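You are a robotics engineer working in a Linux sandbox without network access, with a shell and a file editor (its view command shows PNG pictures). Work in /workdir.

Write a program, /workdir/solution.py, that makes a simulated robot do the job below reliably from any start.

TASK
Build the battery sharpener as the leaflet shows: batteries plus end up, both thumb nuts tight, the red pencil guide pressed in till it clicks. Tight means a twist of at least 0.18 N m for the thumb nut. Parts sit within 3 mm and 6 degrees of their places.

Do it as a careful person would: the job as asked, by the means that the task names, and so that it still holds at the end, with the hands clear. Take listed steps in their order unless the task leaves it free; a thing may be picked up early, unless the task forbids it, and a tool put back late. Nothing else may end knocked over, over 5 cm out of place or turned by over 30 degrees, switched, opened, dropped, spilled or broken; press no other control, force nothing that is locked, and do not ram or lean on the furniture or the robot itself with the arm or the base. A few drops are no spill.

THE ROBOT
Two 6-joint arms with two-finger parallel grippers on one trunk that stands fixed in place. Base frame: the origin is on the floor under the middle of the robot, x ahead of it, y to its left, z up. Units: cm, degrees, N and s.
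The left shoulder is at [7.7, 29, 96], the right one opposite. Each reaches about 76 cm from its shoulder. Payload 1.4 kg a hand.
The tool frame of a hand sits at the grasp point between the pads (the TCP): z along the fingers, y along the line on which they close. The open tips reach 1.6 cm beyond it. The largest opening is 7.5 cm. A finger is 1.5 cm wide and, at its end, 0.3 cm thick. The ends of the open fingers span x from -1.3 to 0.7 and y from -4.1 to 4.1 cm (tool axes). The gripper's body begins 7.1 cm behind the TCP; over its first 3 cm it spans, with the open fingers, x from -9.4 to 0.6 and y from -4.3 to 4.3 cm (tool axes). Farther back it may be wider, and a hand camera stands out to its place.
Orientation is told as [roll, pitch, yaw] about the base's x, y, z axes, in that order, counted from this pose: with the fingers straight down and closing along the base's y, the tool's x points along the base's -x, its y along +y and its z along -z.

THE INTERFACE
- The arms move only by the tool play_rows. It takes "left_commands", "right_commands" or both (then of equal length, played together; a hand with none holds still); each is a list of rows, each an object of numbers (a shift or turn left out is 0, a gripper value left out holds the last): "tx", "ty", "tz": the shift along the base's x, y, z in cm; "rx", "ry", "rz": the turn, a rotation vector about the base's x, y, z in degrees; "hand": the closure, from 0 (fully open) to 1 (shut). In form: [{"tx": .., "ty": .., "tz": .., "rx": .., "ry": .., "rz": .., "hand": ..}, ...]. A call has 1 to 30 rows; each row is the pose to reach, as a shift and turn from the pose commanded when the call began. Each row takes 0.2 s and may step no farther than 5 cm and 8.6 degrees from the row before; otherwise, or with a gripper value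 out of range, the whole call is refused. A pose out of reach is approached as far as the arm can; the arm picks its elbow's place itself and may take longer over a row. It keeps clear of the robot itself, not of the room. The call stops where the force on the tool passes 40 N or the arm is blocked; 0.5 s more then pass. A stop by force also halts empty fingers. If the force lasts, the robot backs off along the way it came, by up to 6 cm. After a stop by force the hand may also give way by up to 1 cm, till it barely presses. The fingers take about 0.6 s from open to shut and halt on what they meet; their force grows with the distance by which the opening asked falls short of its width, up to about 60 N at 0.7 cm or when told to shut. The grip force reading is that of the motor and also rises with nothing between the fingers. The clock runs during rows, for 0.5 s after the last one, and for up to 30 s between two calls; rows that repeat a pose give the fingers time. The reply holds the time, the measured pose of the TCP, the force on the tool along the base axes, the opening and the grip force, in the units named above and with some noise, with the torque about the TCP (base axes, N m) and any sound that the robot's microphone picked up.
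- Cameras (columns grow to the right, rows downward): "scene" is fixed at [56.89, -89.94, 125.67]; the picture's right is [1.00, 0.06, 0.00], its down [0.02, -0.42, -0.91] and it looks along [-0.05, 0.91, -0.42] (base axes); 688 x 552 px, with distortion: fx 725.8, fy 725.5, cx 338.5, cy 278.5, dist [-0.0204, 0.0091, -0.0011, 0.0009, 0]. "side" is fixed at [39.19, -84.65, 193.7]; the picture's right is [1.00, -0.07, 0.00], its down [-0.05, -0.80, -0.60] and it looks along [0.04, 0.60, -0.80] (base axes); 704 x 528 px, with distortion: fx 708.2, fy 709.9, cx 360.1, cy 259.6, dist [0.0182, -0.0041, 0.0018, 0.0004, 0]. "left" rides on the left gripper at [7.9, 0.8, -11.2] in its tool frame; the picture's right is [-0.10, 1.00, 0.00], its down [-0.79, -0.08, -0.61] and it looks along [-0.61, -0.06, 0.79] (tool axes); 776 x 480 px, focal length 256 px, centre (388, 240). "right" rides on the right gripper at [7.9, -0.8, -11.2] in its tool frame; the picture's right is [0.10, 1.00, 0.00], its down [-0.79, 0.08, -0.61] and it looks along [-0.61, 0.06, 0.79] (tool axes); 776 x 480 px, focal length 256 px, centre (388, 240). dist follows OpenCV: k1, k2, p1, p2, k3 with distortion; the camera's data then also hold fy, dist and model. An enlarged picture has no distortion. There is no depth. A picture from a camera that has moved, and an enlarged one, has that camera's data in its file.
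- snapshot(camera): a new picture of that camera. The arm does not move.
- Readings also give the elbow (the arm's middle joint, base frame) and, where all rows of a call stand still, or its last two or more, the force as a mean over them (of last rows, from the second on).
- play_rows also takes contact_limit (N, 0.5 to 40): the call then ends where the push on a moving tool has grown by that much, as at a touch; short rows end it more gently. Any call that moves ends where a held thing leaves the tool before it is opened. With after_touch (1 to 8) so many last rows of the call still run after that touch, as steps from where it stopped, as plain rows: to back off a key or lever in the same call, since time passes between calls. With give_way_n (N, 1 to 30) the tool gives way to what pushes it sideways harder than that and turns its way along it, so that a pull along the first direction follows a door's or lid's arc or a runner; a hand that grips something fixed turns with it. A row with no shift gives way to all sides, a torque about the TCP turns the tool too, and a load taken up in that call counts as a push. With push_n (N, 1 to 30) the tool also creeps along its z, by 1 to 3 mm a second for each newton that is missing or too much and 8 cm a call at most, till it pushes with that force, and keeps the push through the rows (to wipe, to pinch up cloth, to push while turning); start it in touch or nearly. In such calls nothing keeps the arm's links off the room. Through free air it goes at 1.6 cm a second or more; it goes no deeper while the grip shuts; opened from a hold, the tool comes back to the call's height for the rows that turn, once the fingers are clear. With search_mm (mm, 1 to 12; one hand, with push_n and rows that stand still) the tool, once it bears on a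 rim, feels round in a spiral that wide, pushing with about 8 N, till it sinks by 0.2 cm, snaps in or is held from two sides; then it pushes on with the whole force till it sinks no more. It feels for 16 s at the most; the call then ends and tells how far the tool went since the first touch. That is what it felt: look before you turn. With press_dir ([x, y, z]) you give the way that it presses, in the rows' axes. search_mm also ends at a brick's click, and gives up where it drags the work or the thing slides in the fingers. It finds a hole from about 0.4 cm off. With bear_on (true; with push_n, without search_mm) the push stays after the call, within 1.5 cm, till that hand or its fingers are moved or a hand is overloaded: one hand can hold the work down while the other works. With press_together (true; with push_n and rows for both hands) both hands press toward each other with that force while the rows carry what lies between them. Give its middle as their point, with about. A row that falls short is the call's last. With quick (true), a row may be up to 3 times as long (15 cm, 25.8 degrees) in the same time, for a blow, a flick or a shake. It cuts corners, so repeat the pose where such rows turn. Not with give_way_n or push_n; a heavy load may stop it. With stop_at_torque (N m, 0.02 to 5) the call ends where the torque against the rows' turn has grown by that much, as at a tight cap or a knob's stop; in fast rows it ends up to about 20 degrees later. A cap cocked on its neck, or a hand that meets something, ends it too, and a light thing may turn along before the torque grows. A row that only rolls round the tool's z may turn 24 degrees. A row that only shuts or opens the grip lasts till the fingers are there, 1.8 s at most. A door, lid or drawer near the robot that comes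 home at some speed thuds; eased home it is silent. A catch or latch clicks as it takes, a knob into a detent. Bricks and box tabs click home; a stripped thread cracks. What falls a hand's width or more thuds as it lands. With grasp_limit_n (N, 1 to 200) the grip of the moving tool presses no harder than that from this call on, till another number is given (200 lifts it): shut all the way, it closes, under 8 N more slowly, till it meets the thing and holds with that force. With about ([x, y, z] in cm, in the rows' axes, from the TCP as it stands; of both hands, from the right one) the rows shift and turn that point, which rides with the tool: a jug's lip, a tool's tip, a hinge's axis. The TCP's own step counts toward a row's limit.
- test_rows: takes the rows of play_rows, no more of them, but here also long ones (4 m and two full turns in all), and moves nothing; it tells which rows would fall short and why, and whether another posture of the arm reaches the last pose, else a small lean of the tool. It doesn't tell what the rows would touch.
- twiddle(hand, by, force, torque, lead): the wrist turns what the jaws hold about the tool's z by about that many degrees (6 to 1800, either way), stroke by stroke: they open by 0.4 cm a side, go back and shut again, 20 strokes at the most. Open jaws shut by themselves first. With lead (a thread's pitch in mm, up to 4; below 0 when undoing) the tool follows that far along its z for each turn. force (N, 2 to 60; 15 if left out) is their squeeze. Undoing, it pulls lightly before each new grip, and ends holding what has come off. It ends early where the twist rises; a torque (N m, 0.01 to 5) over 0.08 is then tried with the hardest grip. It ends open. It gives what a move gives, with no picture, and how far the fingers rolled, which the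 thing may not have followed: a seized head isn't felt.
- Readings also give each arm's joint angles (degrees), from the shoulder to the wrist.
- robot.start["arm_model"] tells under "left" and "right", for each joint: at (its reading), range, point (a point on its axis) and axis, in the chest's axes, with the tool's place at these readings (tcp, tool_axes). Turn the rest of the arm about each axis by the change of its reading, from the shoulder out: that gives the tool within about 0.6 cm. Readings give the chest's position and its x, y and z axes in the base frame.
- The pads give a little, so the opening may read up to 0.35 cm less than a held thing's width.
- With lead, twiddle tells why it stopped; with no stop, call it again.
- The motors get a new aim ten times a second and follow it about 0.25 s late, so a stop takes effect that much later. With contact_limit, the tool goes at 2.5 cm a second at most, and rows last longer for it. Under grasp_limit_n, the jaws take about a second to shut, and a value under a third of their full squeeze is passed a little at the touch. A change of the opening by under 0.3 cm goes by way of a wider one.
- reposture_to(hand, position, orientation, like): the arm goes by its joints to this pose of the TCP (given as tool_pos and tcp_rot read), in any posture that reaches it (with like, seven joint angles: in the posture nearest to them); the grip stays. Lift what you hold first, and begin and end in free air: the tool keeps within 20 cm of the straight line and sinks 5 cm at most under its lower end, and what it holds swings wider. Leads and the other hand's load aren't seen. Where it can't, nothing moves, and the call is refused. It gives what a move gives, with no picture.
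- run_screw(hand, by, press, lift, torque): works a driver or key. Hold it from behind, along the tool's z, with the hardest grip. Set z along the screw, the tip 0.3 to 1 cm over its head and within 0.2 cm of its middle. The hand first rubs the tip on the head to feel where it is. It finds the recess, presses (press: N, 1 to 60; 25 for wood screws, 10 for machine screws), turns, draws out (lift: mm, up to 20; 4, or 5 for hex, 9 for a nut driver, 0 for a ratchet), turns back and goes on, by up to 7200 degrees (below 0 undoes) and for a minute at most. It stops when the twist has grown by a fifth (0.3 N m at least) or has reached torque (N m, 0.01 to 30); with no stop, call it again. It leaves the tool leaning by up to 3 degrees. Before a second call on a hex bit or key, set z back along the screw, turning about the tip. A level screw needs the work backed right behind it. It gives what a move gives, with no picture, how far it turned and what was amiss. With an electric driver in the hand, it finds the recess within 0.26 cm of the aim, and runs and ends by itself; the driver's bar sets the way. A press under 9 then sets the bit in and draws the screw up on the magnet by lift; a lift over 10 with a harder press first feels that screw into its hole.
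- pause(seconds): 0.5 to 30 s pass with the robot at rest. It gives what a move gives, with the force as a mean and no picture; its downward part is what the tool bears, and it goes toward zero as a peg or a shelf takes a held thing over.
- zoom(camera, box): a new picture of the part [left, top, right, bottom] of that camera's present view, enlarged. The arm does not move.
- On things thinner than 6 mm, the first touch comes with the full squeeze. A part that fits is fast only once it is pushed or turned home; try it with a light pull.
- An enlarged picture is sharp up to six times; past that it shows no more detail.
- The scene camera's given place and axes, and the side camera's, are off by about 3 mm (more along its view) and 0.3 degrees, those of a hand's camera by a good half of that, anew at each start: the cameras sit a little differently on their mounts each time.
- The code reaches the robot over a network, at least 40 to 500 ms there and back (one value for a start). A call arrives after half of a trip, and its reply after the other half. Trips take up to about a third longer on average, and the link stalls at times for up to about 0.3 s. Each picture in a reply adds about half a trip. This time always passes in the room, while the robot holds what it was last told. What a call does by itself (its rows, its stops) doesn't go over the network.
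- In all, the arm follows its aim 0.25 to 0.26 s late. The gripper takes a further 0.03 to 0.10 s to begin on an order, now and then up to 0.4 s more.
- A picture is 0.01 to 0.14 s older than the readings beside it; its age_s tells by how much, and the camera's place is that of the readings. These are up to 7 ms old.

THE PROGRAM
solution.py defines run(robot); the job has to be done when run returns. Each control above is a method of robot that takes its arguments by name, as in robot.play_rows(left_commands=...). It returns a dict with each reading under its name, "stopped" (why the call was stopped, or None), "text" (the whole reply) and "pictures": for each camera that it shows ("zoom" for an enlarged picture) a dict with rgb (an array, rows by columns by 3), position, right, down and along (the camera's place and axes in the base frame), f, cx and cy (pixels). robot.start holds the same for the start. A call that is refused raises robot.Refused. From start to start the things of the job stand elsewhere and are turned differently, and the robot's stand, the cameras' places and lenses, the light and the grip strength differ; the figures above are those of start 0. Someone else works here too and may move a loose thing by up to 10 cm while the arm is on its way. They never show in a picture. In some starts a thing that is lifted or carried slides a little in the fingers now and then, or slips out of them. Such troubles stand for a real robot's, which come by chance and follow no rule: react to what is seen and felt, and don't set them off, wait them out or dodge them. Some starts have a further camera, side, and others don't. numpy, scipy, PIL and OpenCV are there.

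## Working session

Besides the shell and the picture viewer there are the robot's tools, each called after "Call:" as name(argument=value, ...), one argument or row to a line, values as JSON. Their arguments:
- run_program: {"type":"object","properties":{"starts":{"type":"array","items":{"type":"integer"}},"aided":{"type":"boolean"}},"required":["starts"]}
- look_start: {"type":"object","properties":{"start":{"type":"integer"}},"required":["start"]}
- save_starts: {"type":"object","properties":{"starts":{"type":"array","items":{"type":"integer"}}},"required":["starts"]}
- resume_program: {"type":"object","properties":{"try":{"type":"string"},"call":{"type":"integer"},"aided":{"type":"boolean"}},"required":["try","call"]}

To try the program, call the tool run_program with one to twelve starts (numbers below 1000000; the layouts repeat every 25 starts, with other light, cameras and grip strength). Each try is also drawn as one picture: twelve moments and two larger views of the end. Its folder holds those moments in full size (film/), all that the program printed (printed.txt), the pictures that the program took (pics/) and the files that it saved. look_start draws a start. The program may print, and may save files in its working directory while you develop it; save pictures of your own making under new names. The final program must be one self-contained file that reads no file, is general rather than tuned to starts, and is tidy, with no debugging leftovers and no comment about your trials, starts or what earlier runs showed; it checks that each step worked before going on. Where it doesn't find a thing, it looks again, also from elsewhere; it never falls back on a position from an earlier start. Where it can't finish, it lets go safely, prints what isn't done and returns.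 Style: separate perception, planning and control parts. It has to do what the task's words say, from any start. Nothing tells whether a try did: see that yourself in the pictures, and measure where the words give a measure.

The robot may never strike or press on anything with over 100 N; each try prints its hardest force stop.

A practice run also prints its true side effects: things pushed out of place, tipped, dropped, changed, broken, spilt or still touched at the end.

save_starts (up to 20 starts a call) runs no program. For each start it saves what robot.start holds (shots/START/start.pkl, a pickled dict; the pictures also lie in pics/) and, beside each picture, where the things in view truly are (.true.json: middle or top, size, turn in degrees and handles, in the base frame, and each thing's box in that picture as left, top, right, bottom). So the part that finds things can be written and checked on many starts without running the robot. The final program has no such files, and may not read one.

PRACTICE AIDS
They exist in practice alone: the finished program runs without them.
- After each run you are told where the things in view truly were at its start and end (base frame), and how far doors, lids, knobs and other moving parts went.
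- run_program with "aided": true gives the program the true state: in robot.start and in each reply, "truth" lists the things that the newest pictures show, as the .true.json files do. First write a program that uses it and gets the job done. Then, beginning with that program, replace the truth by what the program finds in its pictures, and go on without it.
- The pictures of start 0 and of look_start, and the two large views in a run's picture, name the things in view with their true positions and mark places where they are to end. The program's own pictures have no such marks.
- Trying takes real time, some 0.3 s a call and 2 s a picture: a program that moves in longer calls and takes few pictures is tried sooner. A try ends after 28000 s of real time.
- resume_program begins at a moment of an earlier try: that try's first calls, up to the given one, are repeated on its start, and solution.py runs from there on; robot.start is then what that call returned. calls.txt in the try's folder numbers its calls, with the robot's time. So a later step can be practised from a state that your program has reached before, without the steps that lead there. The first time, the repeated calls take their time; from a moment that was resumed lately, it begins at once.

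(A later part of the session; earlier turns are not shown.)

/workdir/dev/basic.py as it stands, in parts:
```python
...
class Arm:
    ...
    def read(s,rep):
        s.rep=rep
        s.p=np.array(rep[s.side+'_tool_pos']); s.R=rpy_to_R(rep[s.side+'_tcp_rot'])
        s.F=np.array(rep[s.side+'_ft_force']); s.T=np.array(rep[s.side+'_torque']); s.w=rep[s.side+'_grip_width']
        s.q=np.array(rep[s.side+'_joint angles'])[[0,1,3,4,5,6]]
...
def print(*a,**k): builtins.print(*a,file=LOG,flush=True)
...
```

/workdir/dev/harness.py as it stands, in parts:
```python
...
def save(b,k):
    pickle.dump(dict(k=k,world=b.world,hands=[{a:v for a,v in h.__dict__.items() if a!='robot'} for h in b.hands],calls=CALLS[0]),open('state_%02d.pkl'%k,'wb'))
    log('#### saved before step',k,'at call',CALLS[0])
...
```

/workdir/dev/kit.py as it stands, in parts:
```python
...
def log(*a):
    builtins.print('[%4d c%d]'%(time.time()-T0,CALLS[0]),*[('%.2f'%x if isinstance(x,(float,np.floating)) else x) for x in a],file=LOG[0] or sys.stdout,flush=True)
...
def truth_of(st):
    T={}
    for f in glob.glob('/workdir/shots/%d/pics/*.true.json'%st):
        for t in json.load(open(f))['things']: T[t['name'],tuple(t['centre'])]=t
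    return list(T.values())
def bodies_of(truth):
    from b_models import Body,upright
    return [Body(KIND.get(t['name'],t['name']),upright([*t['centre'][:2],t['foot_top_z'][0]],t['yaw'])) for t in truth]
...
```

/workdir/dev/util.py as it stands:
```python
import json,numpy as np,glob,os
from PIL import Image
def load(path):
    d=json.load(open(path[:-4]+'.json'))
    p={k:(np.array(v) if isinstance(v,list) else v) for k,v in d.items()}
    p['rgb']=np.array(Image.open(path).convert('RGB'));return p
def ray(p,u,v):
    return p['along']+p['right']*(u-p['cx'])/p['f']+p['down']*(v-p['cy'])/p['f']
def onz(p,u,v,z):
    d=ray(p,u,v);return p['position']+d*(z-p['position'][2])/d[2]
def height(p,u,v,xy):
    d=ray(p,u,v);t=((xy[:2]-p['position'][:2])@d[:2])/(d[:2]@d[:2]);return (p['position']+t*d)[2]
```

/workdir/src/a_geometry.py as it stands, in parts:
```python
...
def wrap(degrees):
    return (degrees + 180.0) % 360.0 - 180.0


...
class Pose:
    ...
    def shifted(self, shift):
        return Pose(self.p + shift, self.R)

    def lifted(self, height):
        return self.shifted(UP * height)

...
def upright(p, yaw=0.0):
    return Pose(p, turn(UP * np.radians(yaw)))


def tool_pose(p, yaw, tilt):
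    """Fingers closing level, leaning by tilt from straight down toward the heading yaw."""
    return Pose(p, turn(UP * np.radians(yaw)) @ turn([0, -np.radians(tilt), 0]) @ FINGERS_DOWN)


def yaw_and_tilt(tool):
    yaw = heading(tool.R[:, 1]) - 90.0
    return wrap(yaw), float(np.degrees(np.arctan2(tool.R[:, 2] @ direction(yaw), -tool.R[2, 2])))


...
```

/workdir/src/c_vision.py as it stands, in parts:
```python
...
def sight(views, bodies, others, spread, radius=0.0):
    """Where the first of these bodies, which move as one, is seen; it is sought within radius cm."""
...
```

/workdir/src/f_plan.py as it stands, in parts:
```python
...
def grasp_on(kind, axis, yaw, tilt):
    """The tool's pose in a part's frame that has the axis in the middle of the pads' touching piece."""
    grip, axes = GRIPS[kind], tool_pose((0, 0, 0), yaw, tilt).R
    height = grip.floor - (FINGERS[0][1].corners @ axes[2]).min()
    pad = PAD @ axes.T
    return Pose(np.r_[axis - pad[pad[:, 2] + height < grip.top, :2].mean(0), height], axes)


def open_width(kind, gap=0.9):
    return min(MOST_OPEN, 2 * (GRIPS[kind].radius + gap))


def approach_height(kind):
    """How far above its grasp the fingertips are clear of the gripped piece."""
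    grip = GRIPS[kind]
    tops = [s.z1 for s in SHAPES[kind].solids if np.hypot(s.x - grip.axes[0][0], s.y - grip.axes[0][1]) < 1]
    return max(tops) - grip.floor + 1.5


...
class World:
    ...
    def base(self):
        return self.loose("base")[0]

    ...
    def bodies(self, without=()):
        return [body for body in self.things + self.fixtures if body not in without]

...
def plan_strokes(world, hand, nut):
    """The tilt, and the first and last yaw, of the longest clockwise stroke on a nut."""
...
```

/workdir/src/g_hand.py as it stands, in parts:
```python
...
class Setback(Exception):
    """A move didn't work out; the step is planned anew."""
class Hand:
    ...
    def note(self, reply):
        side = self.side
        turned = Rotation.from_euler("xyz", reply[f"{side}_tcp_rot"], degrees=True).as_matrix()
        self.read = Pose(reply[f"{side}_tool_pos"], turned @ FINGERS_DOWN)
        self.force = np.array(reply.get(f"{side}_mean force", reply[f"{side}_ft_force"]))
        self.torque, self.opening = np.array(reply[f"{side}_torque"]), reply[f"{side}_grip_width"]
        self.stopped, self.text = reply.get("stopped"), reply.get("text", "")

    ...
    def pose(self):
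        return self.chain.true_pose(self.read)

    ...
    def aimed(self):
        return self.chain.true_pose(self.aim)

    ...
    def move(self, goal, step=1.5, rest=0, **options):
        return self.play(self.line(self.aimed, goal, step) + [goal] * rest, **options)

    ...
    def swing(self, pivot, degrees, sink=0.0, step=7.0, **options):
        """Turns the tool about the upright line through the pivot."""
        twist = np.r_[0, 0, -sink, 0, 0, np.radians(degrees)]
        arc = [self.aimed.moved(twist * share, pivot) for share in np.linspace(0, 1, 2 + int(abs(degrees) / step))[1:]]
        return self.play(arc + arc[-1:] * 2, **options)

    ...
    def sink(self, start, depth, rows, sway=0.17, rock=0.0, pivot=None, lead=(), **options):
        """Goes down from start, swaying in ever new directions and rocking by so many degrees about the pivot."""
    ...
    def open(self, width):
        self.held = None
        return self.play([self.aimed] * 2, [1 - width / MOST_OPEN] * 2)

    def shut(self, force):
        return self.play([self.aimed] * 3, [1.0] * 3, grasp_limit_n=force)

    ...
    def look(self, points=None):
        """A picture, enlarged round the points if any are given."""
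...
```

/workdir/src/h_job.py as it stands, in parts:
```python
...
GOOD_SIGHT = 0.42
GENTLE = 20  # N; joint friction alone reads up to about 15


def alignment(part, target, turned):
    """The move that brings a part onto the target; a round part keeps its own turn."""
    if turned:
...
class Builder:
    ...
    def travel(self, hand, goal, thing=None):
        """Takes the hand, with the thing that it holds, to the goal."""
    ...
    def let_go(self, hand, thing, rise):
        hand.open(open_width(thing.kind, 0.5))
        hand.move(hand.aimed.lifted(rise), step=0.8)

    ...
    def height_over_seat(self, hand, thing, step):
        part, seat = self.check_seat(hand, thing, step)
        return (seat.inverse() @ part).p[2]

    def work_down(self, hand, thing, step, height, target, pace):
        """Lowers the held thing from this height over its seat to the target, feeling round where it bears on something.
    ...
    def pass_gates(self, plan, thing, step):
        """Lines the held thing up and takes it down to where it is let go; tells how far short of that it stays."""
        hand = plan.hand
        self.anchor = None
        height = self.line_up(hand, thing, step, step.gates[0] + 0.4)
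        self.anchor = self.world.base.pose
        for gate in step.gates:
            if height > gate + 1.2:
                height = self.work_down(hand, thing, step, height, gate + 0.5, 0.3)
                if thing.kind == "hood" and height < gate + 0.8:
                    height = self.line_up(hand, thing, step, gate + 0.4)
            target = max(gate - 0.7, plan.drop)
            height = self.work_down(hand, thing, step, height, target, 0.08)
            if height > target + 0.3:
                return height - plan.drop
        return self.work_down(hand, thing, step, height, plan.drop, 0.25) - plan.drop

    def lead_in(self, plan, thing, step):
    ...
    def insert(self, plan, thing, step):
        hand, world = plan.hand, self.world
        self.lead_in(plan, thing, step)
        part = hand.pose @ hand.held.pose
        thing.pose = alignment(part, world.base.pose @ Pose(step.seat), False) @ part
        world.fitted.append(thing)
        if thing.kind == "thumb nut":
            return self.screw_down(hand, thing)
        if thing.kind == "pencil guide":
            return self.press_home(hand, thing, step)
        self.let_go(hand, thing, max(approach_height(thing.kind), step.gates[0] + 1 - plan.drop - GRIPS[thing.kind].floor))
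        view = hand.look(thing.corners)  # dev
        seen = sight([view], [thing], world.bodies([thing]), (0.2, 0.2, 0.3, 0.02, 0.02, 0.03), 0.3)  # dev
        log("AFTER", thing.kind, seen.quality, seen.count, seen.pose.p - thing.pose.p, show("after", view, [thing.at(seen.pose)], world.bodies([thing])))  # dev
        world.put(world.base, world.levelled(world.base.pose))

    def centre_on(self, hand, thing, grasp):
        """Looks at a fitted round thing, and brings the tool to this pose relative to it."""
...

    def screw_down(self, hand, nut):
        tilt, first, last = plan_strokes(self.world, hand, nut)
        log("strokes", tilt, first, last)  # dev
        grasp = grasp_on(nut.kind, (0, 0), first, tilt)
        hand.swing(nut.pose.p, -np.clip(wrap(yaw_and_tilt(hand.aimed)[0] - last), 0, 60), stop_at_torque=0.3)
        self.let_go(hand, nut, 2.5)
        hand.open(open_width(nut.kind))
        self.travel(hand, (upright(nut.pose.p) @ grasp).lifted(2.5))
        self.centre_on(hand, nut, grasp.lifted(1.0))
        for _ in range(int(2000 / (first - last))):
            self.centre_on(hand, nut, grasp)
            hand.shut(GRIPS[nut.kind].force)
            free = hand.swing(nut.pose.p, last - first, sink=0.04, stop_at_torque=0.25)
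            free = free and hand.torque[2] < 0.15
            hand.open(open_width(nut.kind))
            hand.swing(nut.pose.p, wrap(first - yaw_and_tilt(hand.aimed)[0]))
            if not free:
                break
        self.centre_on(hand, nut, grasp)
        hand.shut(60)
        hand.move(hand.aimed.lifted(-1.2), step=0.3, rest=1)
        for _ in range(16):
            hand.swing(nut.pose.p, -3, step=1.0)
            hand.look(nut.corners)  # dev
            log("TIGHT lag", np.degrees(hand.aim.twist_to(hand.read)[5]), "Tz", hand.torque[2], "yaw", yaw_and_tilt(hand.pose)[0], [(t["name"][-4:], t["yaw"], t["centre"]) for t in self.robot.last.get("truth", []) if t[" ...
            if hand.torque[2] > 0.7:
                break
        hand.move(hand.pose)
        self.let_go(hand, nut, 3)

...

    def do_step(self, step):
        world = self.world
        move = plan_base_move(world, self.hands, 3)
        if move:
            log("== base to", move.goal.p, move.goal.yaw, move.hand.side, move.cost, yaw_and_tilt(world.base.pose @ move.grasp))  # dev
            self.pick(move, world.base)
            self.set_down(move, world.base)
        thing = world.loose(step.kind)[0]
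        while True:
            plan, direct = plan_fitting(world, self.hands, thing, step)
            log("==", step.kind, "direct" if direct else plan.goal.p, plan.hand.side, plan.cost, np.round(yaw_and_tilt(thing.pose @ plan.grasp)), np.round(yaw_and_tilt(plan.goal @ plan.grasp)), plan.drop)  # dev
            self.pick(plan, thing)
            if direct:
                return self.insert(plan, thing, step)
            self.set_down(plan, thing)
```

View /tmp/m.png

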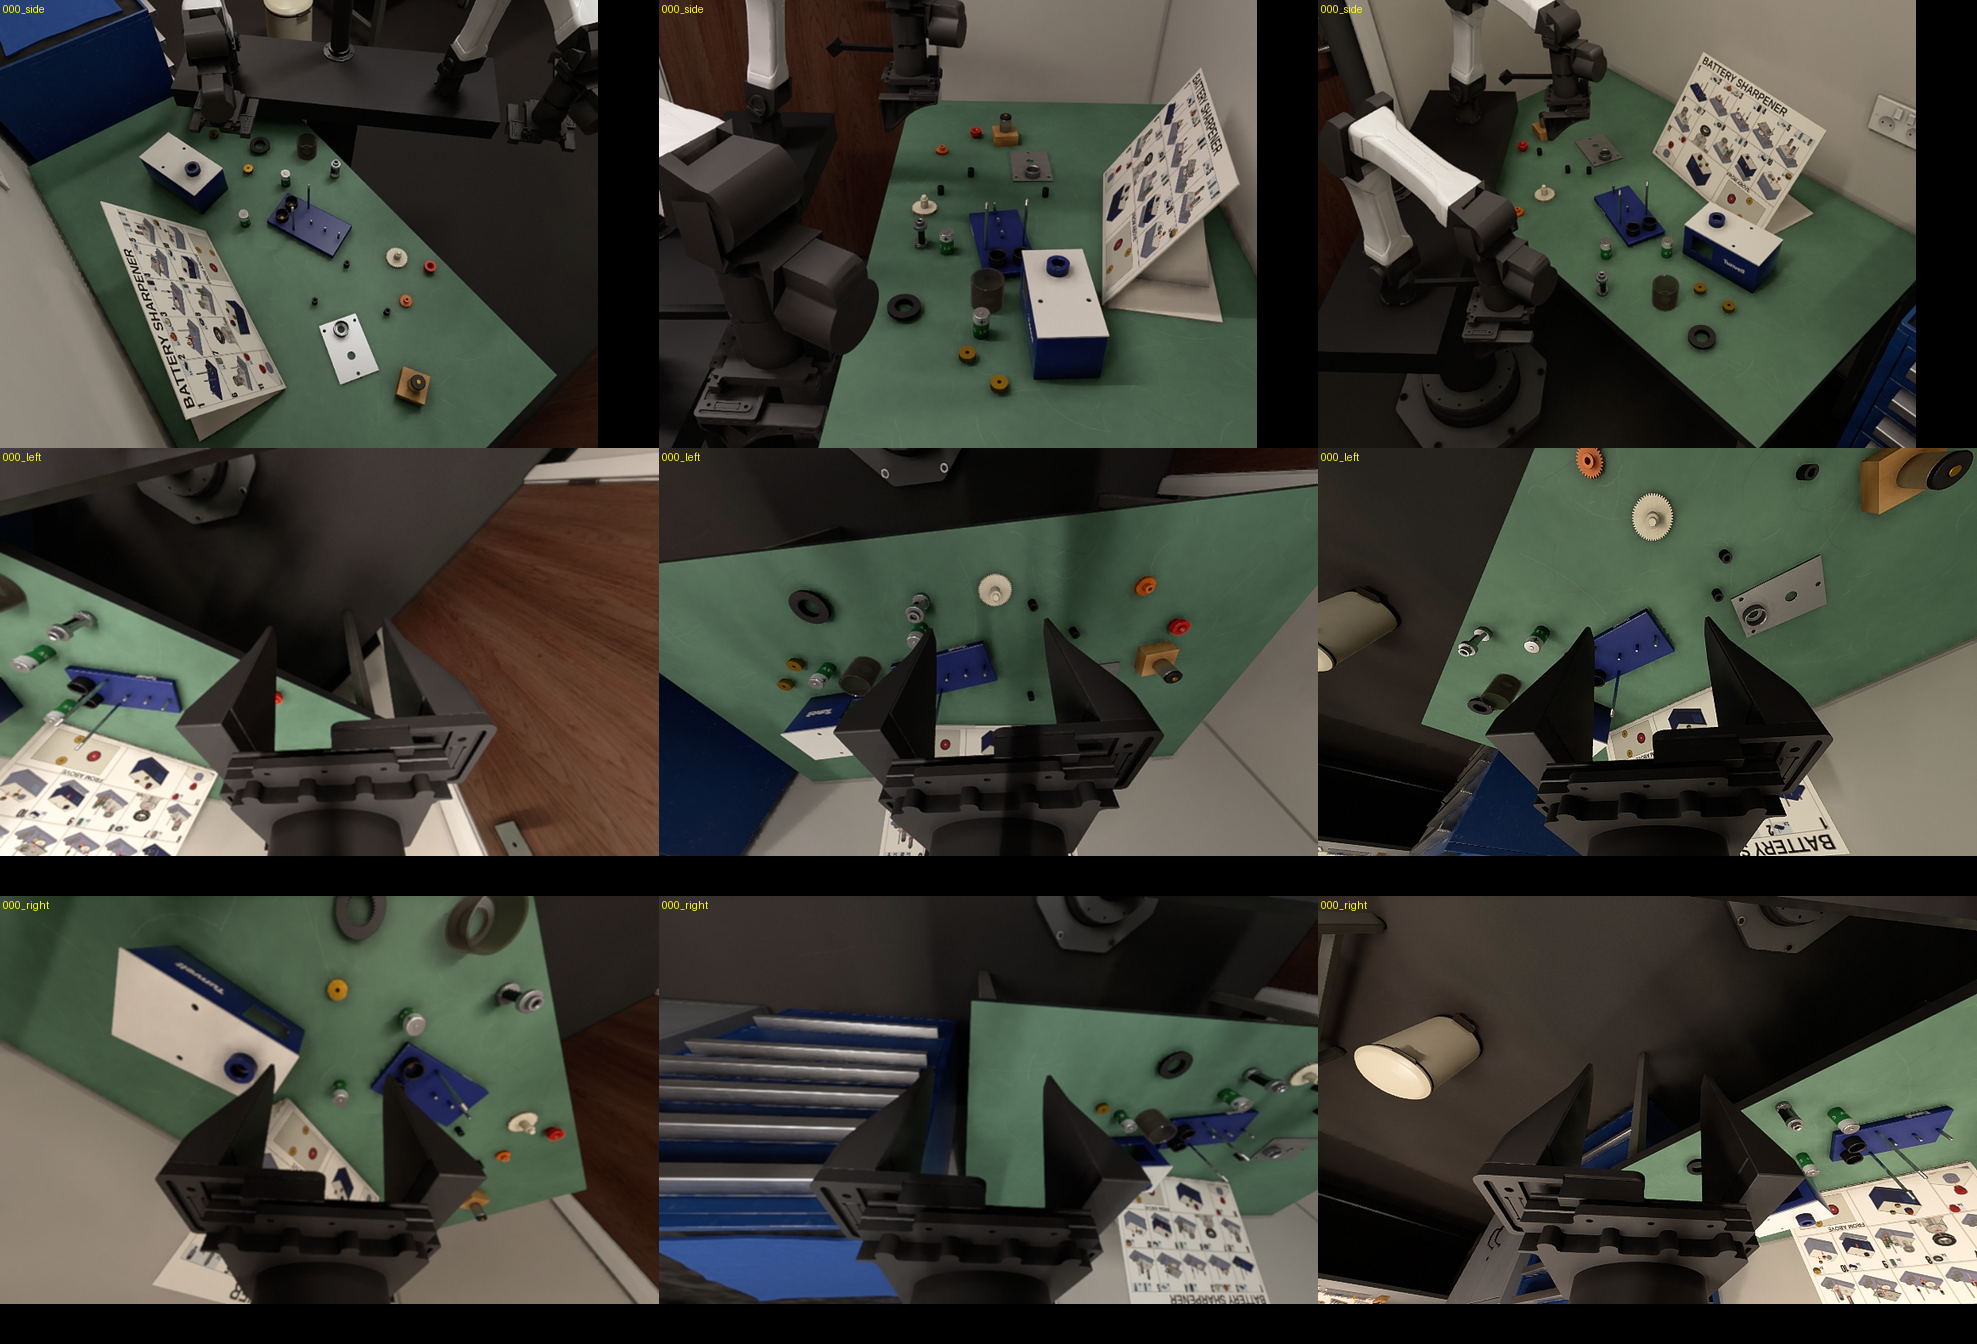

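```bash
cd /workdir; python3 - <<'E'
import re
p='src/h_job.py';s=open(p).read()
a=s.index("    def screw_down(self, hand, nut):");b=s.index("    def do_step(self, step):")
s=s[:a]+'''    def take_nut(self, hand, nut):
        """Brings the open hand over a nut on its rod; tells the grasp at which a stroke begins and the stroke's degrees."""
        tilt, first, last = plan_strokes(self.world, hand, nut)
        log("strokes", tilt, first, last)  # dev
        if first - last < 30:
            raise Setback("no room to turn the nut")
        grasp = grasp_on(nut.kind, (0, 0), first, tilt)
        hand.open(open_width(nut.kind))
        self.travel(hand, (upright(nut.pose.p) @ grasp).lifted(2.5))
        self.centre_on(hand, nut, grasp.lifted(1.0))
        return grasp, first - last

    def twist_nut(self, hand, nut, degrees):
        """Turns the gripped nut in small steps while bearing down, so that the base stays; tells the twist (N m) that it took."""
        hand.move(hand.aimed.lifted(-1.2), step=0.3, rest=1)
        twists = [0.0, 0.0]
        while degrees > 0 and min(twists[-2:]) < TIGHT_AIM:
            step = 5 if twists[-1] > TIGHT_AIM - 0.1 else 10
            hand.swing(nut.pose.p, -step, step=2.0)
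            twists.append(hand.torque[2])
            degrees -= step
        log("TWIST", np.array(twists[2:]))  # dev
        hand.move(hand.pose)
        return np.mean(twists[-3:])

    def screw_down(self, hand, nut):
        """Runs a nut down its thread stroke by stroke, and tightens it."""
        grasp, stroke = self.take_nut(hand, nut)
        snug, tries = False, 3
        for _ in range(int(THREAD_DEGREES / stroke)):
            self.centre_on(hand, nut, grasp)
            hand.shut(60 if snug else GRIPS[nut.kind].force)
            if snug:
                twist, tries = self.twist_nut(hand, nut, min(stroke, 90)), tries - 1
                if twist > TIGHT_SURE:
                    return self.let_go(hand, nut, 3)
                snug = twist > SNUG
            else:
                snug = not hand.swing(nut.pose.p, -stroke, sink=0.04, stop_at_torque=0.15) or hand.torque[2] > SNUG
            hand.open(open_width(nut.kind))
            hand.swing(nut.pose.p, wrap(yaw_and_tilt(grasp)[0] - yaw_and_tilt(hand.aimed)[0]))
            if not tries and snug:
                break
        raise Setback("the nut doesn't get tight")

    def press_home(self, hand, thing):
        """Presses on a thing with the shut fingertips till it clicks, and then firmly."""
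        hand.open(0.0)
        tips = tool_pose((0, 0, 0), *yaw_and_tilt(hand.pose))
        tips = tips.shifted(UP * thing.height - tips((0, 0, 1.65)))
        self.centre_on(hand, thing, tips.lifted(1.0))
        self.centre_on(hand, thing, tips.lifted(0.3))
        hand.hang, clicked = hand.pose.p[2] - hand.aimed.p[2], False
        for _ in range(9):
            free = hand.move(hand.aimed.lifted(-0.5), step=0.2, rest=2)
            clicked = clicked or "snap" in hand.heard or "click" in hand.heard
            if not free or hand.pressing > (1.4 if clicked else 3.0):
                break
        hand.move(hand.pose.lifted(3))
        log("CLICK", clicked)  # dev
        return clicked

'''+s[b:]
a=s.index("        if thing.kind == \"thumb nut\":\n            return self.screw_down");b=s.index("        view = hand.look(thing.corners)  # dev\n        seen = sight([view], [thing], world.bodies([thing]), (0.2, 0.2, 0.3")
s=s[:a]+'''        if thing.kind == "thumb nut":
            thing.pose = thing.pose.lifted(plan.drop)
            hand.swing(thing.pose.p, -np.clip(wrap(yaw_and_tilt(hand.aimed)[0] - plan_strokes(world, hand, thing)[2]), 0, 60))
        self.let_go(hand, thing, max(approach_height(thing.kind), step.gates[0] + 1 - plan.drop - GRIPS[thing.kind].floor))
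        if thing.kind == "thumb nut":
            self.screw_down(hand, thing)
        if thing.kind == "pencil guide":
            self.press_home(hand, thing)
'''+s[b:]
s=s.replace('''        return self.work_down(hand, thing, step, height, plan.drop, 0.25) - plan.drop
''','''        height = self.work_down(hand, thing, step, height, plan.drop, 0.25)
        return self.bed_down(hand, thing, step) if thing.kind == "hood" and height < 0.6 else height - plan.drop

    def bed_down(self, hand, thing, step):
        """Presses the hood past the shoulders of the rods; tells 0 once it lies flush on the base."""
        pivot = (hand.pose @ hand.held.pose)((*GRIPS[thing.kind].axes[0], 0))
        for sway in (0.25, 0.45, 0.6):
            hand.sink(hand.aimed, 0.8 - hand.pressing, 30, sway, 1.0, pivot)
            hand.move(hand.aimed.lifted(hand.pressing - 0.2))
            height = self.height_over_seat(hand, thing, step)
            log("BED", height)  # dev
            if height < 0.13:
                return 0.0
        return max(height, 0.3)
''')
s=s.replace('''GENTLE = 20  # N; joint friction alone reads up to about 15
''','''GENTLE = 20  # N; joint friction alone reads up to about 15
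# Twists on a nut as read (N m); they include about 0.05 of joint friction.
SNUG, TIGHT_SURE, TIGHT_AIM = 0.13, 0.28, 0.33
THREAD_DEGREES = 3600
''')
open(p,'w').write(s)
p='src/g_hand.py';s=open(p).read()
s=s.replace('''self.stopped, self.text = reply.get("stopped"), reply.get("text", "")''','''self.stopped, self.heard = reply.get("stopped"), str(reply.get("heard") or "")''')
open(p,'w').write(s)
p='dev/kit.py';s=open(p).read()
s=re.sub(r"    snd=\[l for.*\n","    snd=h.heard and 'HEARD '+h.heard\n",s)
open(p,'w').write(s)
E
sed -i 's/^PLAN=.*/PLAN={3:range(12,16),9:range(12,16),0:range(12,16)}/' dev/exp1.py; cat dev/bundle.py | head -80; cat dev/hand0.py | head -45
```

```text
import sys;sys.path[:0]=['/workdir/src','/workdir/dev']
from dims import *
import util,json,glob
def rect(x0,x1,y,z):
    c=[(x1,y),(x0,y),(x0,-y),(x1,-y)];return [Line((*c[i-1],z),(*c[i],z)) for i in range(4)]
M={
'drive':(dict(root=2.38,tip=2.6,h=.6,r=.8,g=1.85,t=2.65,r2=.5,t2=3.3,a=.6,b=.3),lambda root,tip,h,r,g,t,r2,t2,a,b:[Teeth(N[0],root,tip,a,b,h),Rim(r,h),Rim(r,g),Rim(r-.02,t-.02),Teeth(N[0],root,tip,a,b,0),Flanks(r,h,t-.1),Flanks(r2,t,t2),Rim(r2,t)]),
'idler':(dict(root=1.28,tip=1.5,h=.6,r=.65,t=1.7,bore=.33,a=.6,b=.3),lambda root,tip,h,r,t,bore,a,b:[Teeth(28,root,tip,a,b,h),Teeth(28,root,tip,a,b,0),Rim(r,h),Rim(r-.02,t-.02),Rim(bore,t),Flanks(r,h,t-.1)]),
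'deck':(dict(x0=-6.4,x1=6.3,y=4.4,h=.3,hx=-1.9,hr=.86,px=-5.7,pr=.35,rx=4.9,ry=3.6,cx=3.9,cr=1.73,ct=1.8,ci=1.43,cz=1.7),lambda x0,x1,y,h,hx,hr,px,pr,rx,ry,cx,cr,ct,ci,cz:[*rect(x0,x1,y,h),*rect(x0,x1,y,0),Rim(hr,h,hx),Rim(pr,h,px),Rim(pr,h,rx,ry),Rim(pr,h,rx,-ry),Rim(cr,h,cx),Rim(cr-.02,ct-.02,cx),Rim(ci,cz,cx),Flanks(cr,h,ct-.1,cx)]),
'motor':(dict(r=1.4,z0=2.1,z1=5.7,z2=6.25,r3=.4,z3=6.4,r2=1.37),lambda r,z0,z1,z2,r3,z3,r2:[Flanks(r,2.3,6.1),Rim(r,z0),Rim(r,z1),Rim(r2,z2),Rim(r3,z3)]),
'cutter':(dict(r=1.28,z1=1,z2=4.4,z3=5.2,r2=.8,t=6,b1=.58,b2=.45,z4=5.87),lambda r,z1,z2,z3,r2,t,b1,b2,z4:[Rim(r,.03),Rim(r-.02,z1-.02),Flanks(r,.05,z1-.05),Rim(r,z2+.02),Rim(r-.02,z3-.02),Flanks(r,z2+.05,z3-.05),Rim(r2,z3),Rim(r2-.02,t-.02),Rim(b1,t),Rim(b2,z4),Flanks(r2,z3+.05,t-.05)]),
'cup':(dict(r=2.8,t=5.4,ri=2.52),lambda r,t,ri:[Rim(r,.03),Rim(r-.02,t-.02),Rim(ri,t-.02),Flanks(r,.05,t-.05)]),
'ring':(dict(r=2.8,z=.62,t=1.4,r0=2.45),lambda r,z,t,r0:[Rim(r,z),Rim(r-.02,t-.02),Flanks(r,z+.03,t-.05),Rim(r0,.03)]),
'battery':(dict(r=1.31,z0=.15,z1=3.35,z2=4.65,r3=1.24,z3=4.8,r4=.35,t=5),lambda r,z0,z1,z2,r3,z3,r4,t:[Rim(r,z0),Rim(r,z1),Rim(r,z2),Rim(r3,z3),Rim(r4,t),Rim(r4,z3),Flanks(r,.2,4.6)]),
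'nut':(dict(root=1.22,tip=1.3,t=1.5,z=.3,bore=.34,a=.65,b=.4),lambda root,tip,t,z,bore,a,b:[Teeth(30,root,tip,a,b,t),Teeth(30,root,tip,a,b,z),Rim(bore,t),Flanks(tip,z+.05,t-.05)]),
'hood':(dict(x=9.5,y=5,t=9.3,z=9.05,pr=.36,rx=2.4,ry=3.6,cx=-4.4,cr=1.8,ct=10.9,x2=9.5,y2=4.9,ci=1.0,cz=10.8),lambda x,y,t,z,pr,rx,ry,cx,cr,ct,x2,y2,ci,cz:[*frame(x,y,t),*frame(x,y,z),*frame(x2,y2,0),*posts(x2-.03,y2-.03,.2,9),Rim(pr,t,rx,ry),Rim(pr,t,rx,-ry),Rim(cr,t,cx),Rim(cr-.02,ct-.02,cx),Rim(ci,cz,cx),Flanks(cr,t,ct-.1,cx)]),
'base':(dict(x=9.45,y=4.95,h=1.45,x2=9.5,y2=5,h2=.35,p1=-8.2,p2=-4.4,p3=-.5,rx=2.4,ry=3.6,pr=.3,th=10.9,wx=6.6,wy=2.2,wr=1.66,wt=3.55,wi=1.34,wz=1.6,rr=.3,wi2=3.4),lambda x,y,h,x2,y2,h2,p1,p2,p3,rx,ry,pr,th,wx,wy,wr,wt,wi,wz,rr,wi2:[*frame(x,y,h),*frame(x2,y2,h2),Flanks(pr,1.7,4,p1),Flanks(pr,1.7,3,p2),Flanks(pr,1.7,2.9,p3),*[e for s in(1,-1) for e in(Flanks(rr,1.7,10.7,rx,s*ry),Rim(rr,th,rx,s*ry),Rim(wr,wz,wx,s*wy),Rim(wr-.03,wt-.02,wx,s*wy),Rim(wi,wi2,wx,s*wy),Flanks(wr,1.5,3.4,wx,s*wy))]]),
'guide':(dict(r0=1,z1=1,r=1.4,t=1.9,b=.8),lambda r0,z1,r,t,b:[Rim(r0,.05),Flanks(r0,.1,z1-.05),Rim(r,z1+.02),Rim(r-.02,t-.02),Rim(b,t),Flanks(r,z1+.05,t-.05)]),
}
N=[50]
def scene_items(name):
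    T=json.load(open('/workdir/shots/0/pics/000_scene.true.json'))['things'];out=[]
    from hand0 import things
    TH=things(dict(truth=T))+[('guide',upright([GUIDE0[0],GUIDE0[1],74]),None)]
    for f in sorted(glob.glob('/workdir/runs/002_start0/pics/*_zoom.png'))[7:]:
        v=View.of(util.load(f))
        for n,P,s in TH:
            if n==name and v.shows(*v.project(P.p+UP),border=50): out.append((v,P,'scene'))
    return out
GUIDE0=(19.4,24.2)
def allpts(edges,pose,view,step):
    eye=pose.inverse()(view.pose.p);L=[edge_points(e,eye,step) for e in edges]
    return np.vstack([a for a,b in L]),np.vstack([b for a,b in L]),np.concatenate([np.full(len(a),i) for i,(a,b) in enumerate(L)])
def bundle(name,items,fix=()):
    kind=K.get(name,name);p0,fn=M[name];p=dict(p0);keys=[k for k in p if k not in fix]
    SHAPES[kind]=SHAPES[kind]._replace(edges=fn(**p))
    poses=[];Q=[]
    for v,T,w in items:
        f,b=fitone(v,Body(kind,T),(.4,.4,.4,.007,.007,.1));poses.append(b.pose);Q.append(f.quality)
    n=len(keys);items=[i for i,q in zip(items,Q) if q>.3];poses=[i for i,q in zip(poses,Q) if q>.3]
    for it,reach in enumerate((6,5,4,3,3,3)):
        H=np.zeros((n+6*len(items),)*2);g=np.zeros(len(H));st_={}
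        H[:n,:n]+=np.eye(n)/.15**2;g[:n]+=np.array([p0[k]-p[k] for k in keys])/.15**2
        for j,(v,T,w) in enumerate(items):
            P=poses[j];step=3/v.scale_at(P.p);L,D,lab=allpts(fn(**p),P,v,step);W=P(L);px,z=v.project(W)
            keep=v.shows(px,z)&~hidden_from(v.pose.p,W,[Body(kind,P)],(),.08)
            al=v.project(W+.01*D@P.R.T)[0]-px;nr=np.c_[-al[:,1],al[:,0]];nr/=np.linalg.norm(nr,axis=1,keepdims=True)
            J=np.zeros((len(L),len(H)))
            for i,k in enumerate(keys):
                L2=allpts(fn(**{**p,k:p[k]+1e-5}),P,v,step)[0]
                if len(L2)==len(L): J[:,i]=((v.project(P(L2))[0]-px)*nr).sum(1)/1e-5
            for i in range(6): J[:,n+6*j+i]=((v.project(P.moved(np.eye(6)[i]*1e-5)(L))[0]-px)*nr).sum(1)/1e-5
            off,s=edge_peaks(v,Outline(W[keep],px[keep],nr[keep],0,0,0),reach)
            wv=s*np.exp(-.5*(off/(.5*reach))**2);k=wv.argmax(1);o=off[np.arange(len(k)),k];ww=wv.max(1)**2*.15
            J=J[keep];H+=J.T@(J*ww[:,None]);g+=J.T@(ww*o)
            sp=np.r_[[.15 if w=='hand' else .4]*3,.005,.005,1];sl=slice(n+6*j,n+6*j+6);H[sl,sl]+=np.diag(sp**-2);g[sl]+=P.twist_to(T)*sp**-2*[1,1,1,1,1,0]
            for l in np.unique(lab[keep]): st_.setdefault(l,[]).append(np.c_[o,wv.max(1)][lab[keep]==l])
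        x=np.linalg.solve(H,g)
        for i,k in enumerate(keys): p[k]+=x[i]
        poses=[P.moved(x[n+6*j:n+6*j+6]) for j,P in enumerate(poses)]
    sd=np.sqrt(np.diag(np.linalg.inv(H)))
    print(name,'q',np.round(Q,2),'\n  ',' '.join('%s=%.3f(%.3f)'%(k,p[k],sd[i]) for i,k in enumerate(keys)))
    print('   dz',np.round([P.p[2]-T.p[2] for P,(v,T,w) in zip(poses,items)],2),'hits',' '.join('%.2f'%np.mean(np.vstack(st_[l])[:,1]>.3) for l in sorted(st_)))
    SHAPES[kind]=SHAPES[kind]._replace(edges=fn(**p))
    return [(v,Body(kind,P)) for P,(v,T,w) in zip(poses,items)]
def crop(v,b,W=520,Hh=400):
    im=draw(v,[b],spacing=4);l=outline(v,[b],[],b.pose.p);lo,hi=l.pixels.min(0),l.pixels.max(0);c=(lo+hi)/2;s=max((hi-lo)/[W,Hh])*1.15
    im=Image.fromarray(im).crop(tuple(np.r_[c-s*np.array([W,Hh])/2,c+s*np.array([W,Hh])/2].astype(int))).resize((W,Hh),Image.LANCZOS)
    return np.array(im)[::-1,::-1] if v.size[0]==776 else np.array(im)
if __name__=='__main__':
    D=loadall();rows=[]
    for name in sys.argv[1:]:
        if name.startswith('N'): N[0]=int(name[1:]);continue
        items=[(View.of(d['pic'],d['cam']),d['T'],'hand') for d in D if d['name']==name and 'test' not in d and not(name=='idler' and d['run'][-1]=='9')]+scene_items(name)
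        R=bundle(name,items);rows.append(np.hstack([crop(*R[i%len(R)]) for i in (0,-3,-1)]))
    Image.fromarray(np.vstack(rows)).save('/tmp/a.png')
import sys;sys.path[:0]=['/workdir/src']
from e_chain import *
import pickle,builtins
LOG=open('log.txt','a')
np.set_printoptions(precision=2,suppress=True,linewidth=250)
def print(*a,**k): builtins.print(*a,file=LOG,flush=True)
class Hand:
    def __init__(s,robot,side,st=None):
        s.robot=robot;s.side=side;s.chain=Chain(robot.start,side)
        if st is not None: s.chain.errors=pickle.load(open('/workdir/dev/errors.pkl','rb'))[st,side]
        s.take(robot.start);s.aim=s.read;s.closure=0
        p=robot.start['pictures'][side]
        s.mount=s.read.inverse()@Pose(p['position'],proper(np.transpose([p['right'],p['down'],p['along']])))
    def take(s,r):
        k=s.side;s.rep=r
        s.read=Pose(r[k+'_tool_pos'],Rotation.from_euler('xyz',r[k+'_tcp_rot'],degrees=True).as_matrix()@FINGERS_DOWN)
        s.F=np.array(r[k+'_ft_force']);s.T=np.array(r[k+'_torque']);s.w=r[k+'_grip_width']
    @property
    def pose(s): return s.chain.true_pose(s.read)
    def go(s,goal=None,width=None,step=3,hold=0,tag='',ang=6.5,**kw):
        a=s.chain.true_pose(s.aim);goal=goal or a;t=a.twist_to(goal)
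        n=int(max(1,np.ceil(np.linalg.norm(t[:3])/step),np.ceil(np.degrees(np.linalg.norm(t[3:]))/ang)))
        if width is not None: s.closure=1-width/7.5
        P=[s.chain.reading_for(a.moved(t*min(1,(i+1)/n))) for i in range(n+hold)]
        for i in range(0,len(P),24):
            rows=[dict(zip(['tx','ty','tz','rx','ry','rz'],map(float,s.aim.twist_to(p)*np.r_[1,1,1,[180/np.pi]*3])),hand=s.closure) for p in P[i:i+24]]
            r=s.robot.play_rows(**{s.side+'_commands':rows},**kw);s.take(r);s.aim=s.read if r['stopped'] else P[i:i+24][-1]
            if r['stopped']: break
        e=goal.twist_to(s.pose)
        print('%s t=%.1f goal %s err %s %s F %s T %s w %.2f %s'%(tag,r['time'],goal.p,e[:3],np.degrees(e[3:]),s.F,s.T,s.w,r['stopped'] or ''))
        return r
    def zoom(s,P,margin=1.15):
        cam=s.pose@s.mount;Q=cam.inverse()(np.atleast_2d(P));uv=Q[:,:2]/Q[:,2:]*256.2+(388,240)
        lo,hi=uv.min(0),uv.max(0);c=(lo+hi)/2;w=min(776,max(129,(hi-lo)[0]*margin,(hi-lo)[1]*margin*776/480));h=w*480/776
        l=np.clip(c[0]-w/2,0,776-w);t=np.clip(c[1]-h/2,0,480-h)
        r=s.robot.zoom(camera=s.side,box=[int(l),int(t),int(l+w),int(t+h)])
        return r['pictures']['zoom']
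NAMES={'sharpener base':'base','drive gear':'drive','idler gear':'idler','spacer':'spacer','gear deck':'deck','motor':'motor','cutter head':'cutter','shavings cup':'cup','ring gear':'ring','battery':'battery','sharpener hood':'hood','thumb nut':'nut'}
def things(rep): return [(NAMES.get(t['name'],t['name']),upright([*t['centre'][:2],t['foot_top_z'][0]],t['yaw']),np.array(t['size'])) for t in rep['truth']]
def corners(T,size): return T(np.array([[a*size[0]/2,b*size[1]/2,c*size[2]] for a in(-1,1) for b in(-1,1) for c in(0,1)]))
```

```bash
cd /workdir; python3 - <<'E'
from PIL import Image
import numpy as np,glob
ims=[Image.open(glob.glob('/workdir/shots/%s/pics/*%s.png'%a)[0]).convert('RGB') for a in ((1,'side'),(11,'scene'),(8,'side'),(12,'side'))]
W=Image.new('RGB',(1408,1104))
for i,im in enumerate(ims): W.paste(Image.fromarray((255*(np.array(im)/255)**.7).astype('uint8')),((i%2)*704,(i//2)*552))
W.save('/tmp/m.png')
E
```

```text
(no output)
```

View /tmp/m.png

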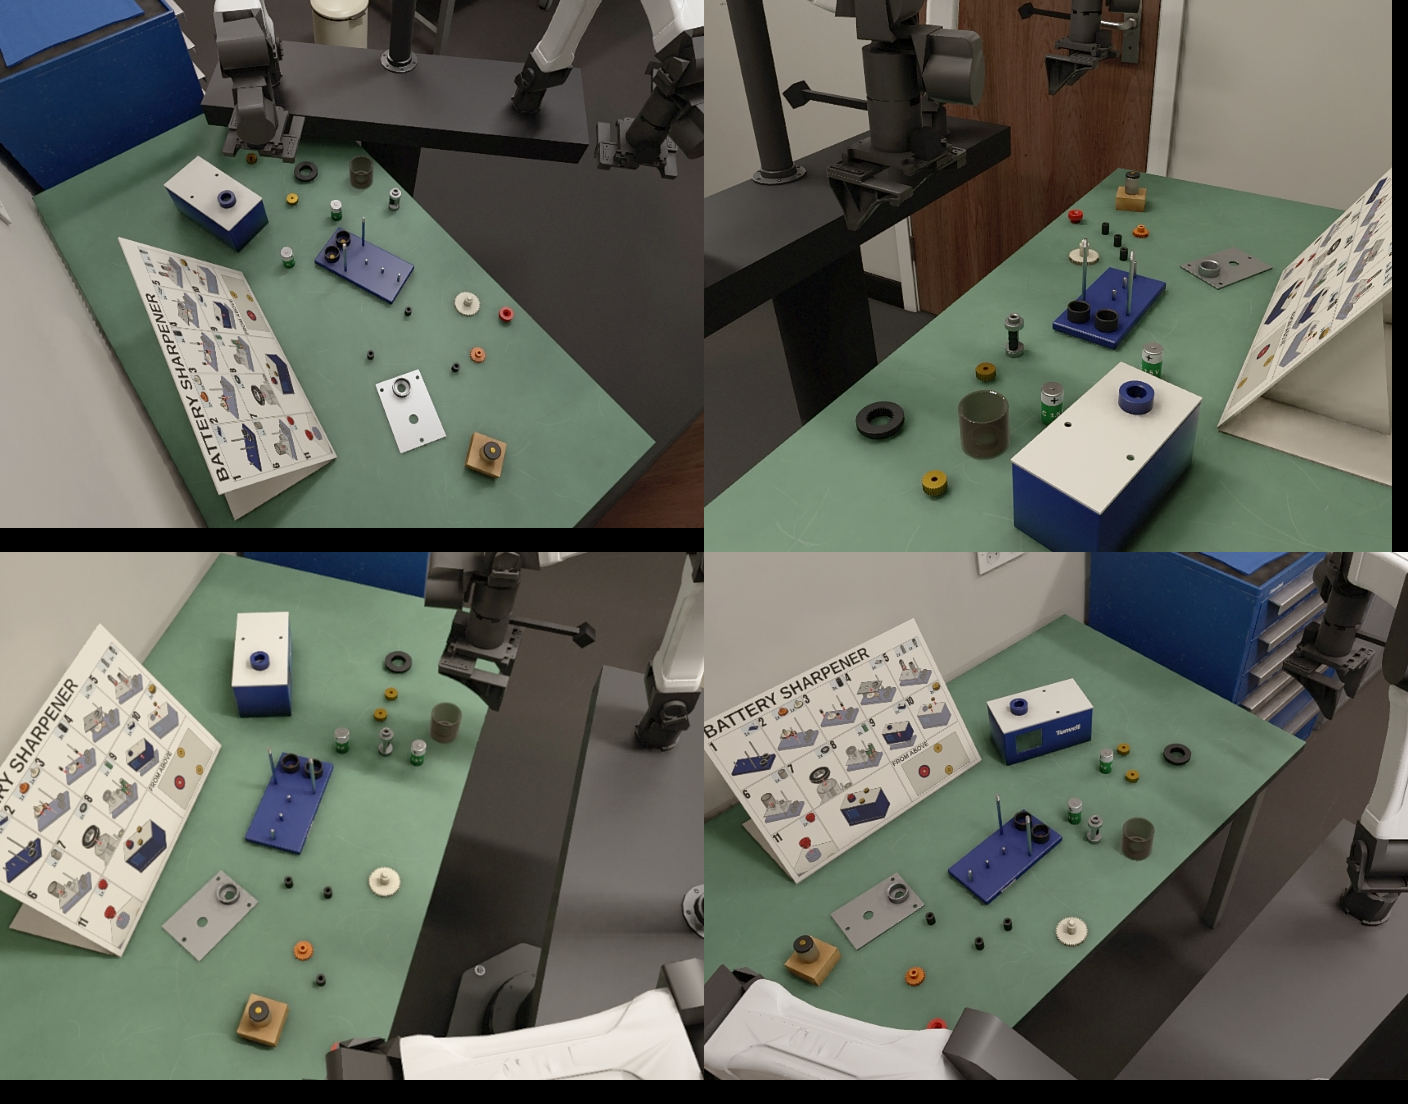

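```bash
cd /workdir; python3 - <<'E'
import sys;sys.path[:0]=['dev']
from kit import *
from util import *
p=load('shots/1/pics/000_side.png');q=load('shots/12/pics/000_side.png');r=load('shots/8/pics/000_side.png')
print('start1 table corners',onz(p,35,198,74),onz(p,205,113,74),onz(p,655,441,74),onz(p,358,143,74))
a=onz(q,1066-704,615-552,74);b=onz(q,1305-704,745-552,74);print('start12 corners',a,b)
for uv in((1092,563),(1262,603)):
    for z in(90,95,100,105): print(uv,z,onz(q,uv[0]-704,uv[1]-552,z))
for z in(90,95,100,105): print('s1',z,onz(p,5,115,z),onz(p,160,12,z))
for st in range(13):
    B={b.kind:b for b in bodies_of(truth_of(st))}
    print(st,'base',B['base'].pose.p[:2],round(B['base'].pose.yaw),'hood',B['hood'].pose.p[:2],round(B['hood'].pose.yaw),'motor',B['motor'].pose.p[:2])
E
```

```text
start1 table corners [ 39.1  -79.92  74.  ] [  7.47 -48.67  74.  ] [74.73 54.25 74.  ] [12.25 -8.04 74.  ]
start12 corners [103.72 -69.17  74.  ] [ 33.67 -68.24  74.  ]
(1092, 563) 90 [ 97.01 -71.03  90.  ]
(1092, 563) 95 [ 90.81 -63.91  95.  ]
(1092, 563) 100 [ 84.61 -56.79 100.  ]
(1092, 563) 105 [ 78.42 -49.67 105.  ]
(1262, 603) 90 [ 58.29 -83.82  90.  ]
(1262, 603) 95 [ 54.63 -75.87  95.  ]
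(1262, 603) 100 [ 50.96 -67.91 100.  ]
(1262, 603) 105 [ 47.3  -59.96 105.  ]
s1 90 [ 29.19 -81.69  90.  ] [ -9.07 -60.56  90.  ]
s1 95 [ 33.58 -76.09  95.  ] [ -2.19 -56.35  95.  ]
s1 100 [ 37.96 -70.5  100.  ] [  4.7  -52.13 100.  ]
s1 105 [ 42.35 -64.9  105.  ] [ 11.58 -47.91 105.  ]
0 base [44.9  5.2] -24 hood [75.8 -6.5] -39 motor [23.6 39. ]
1 base [46.4 -1.6] -113 hood [ 38.  -34.9] -119 motor [80.9 24.1]
2 base [53.8 12.4] -79 hood [62.3 -9.3] -85 motor [54.7 53.5]
3 base [51.5 -9.6] -76 hood [ 57.3 -38.8] -74 motor [48.3 31.7]
4 base [48.8  5.3] -61 hood [72.  -8.5] -39 motor [24.1 39.9]
5 base [61.3  0.6] -94 hood [ 68.3 -23.2] -67 motor [61.  39.7]
6 base [59.4 -1.2] -93 hood [ 68.5 -27.6] -89 motor [54.2 36.3]
7 base [60.7  4.8] -103 hood [ 64.6 -29.2] -82 motor [48. 43.]
8 base [62.2 -4.5] -88 hood [ 77.6 -30.1] -69 motor [51.7 31.7]
9 base [56.8  1.9] -90 hood [ 65.  -25.9] -89 motor [51.6 43.2]
10 base [ 46.6 -18.7] -88 hood [ 56.3 -40.5] -98 motor [39.7 22.7]
11 base [56.1  5.1] -92 hood [ 69.7 -28. ] -100 motor [44.3 42.5]
12 base [57.3 -5. ] -89 hood [ 74.9 -31.3] -113 motor [63.7 29.9]
```

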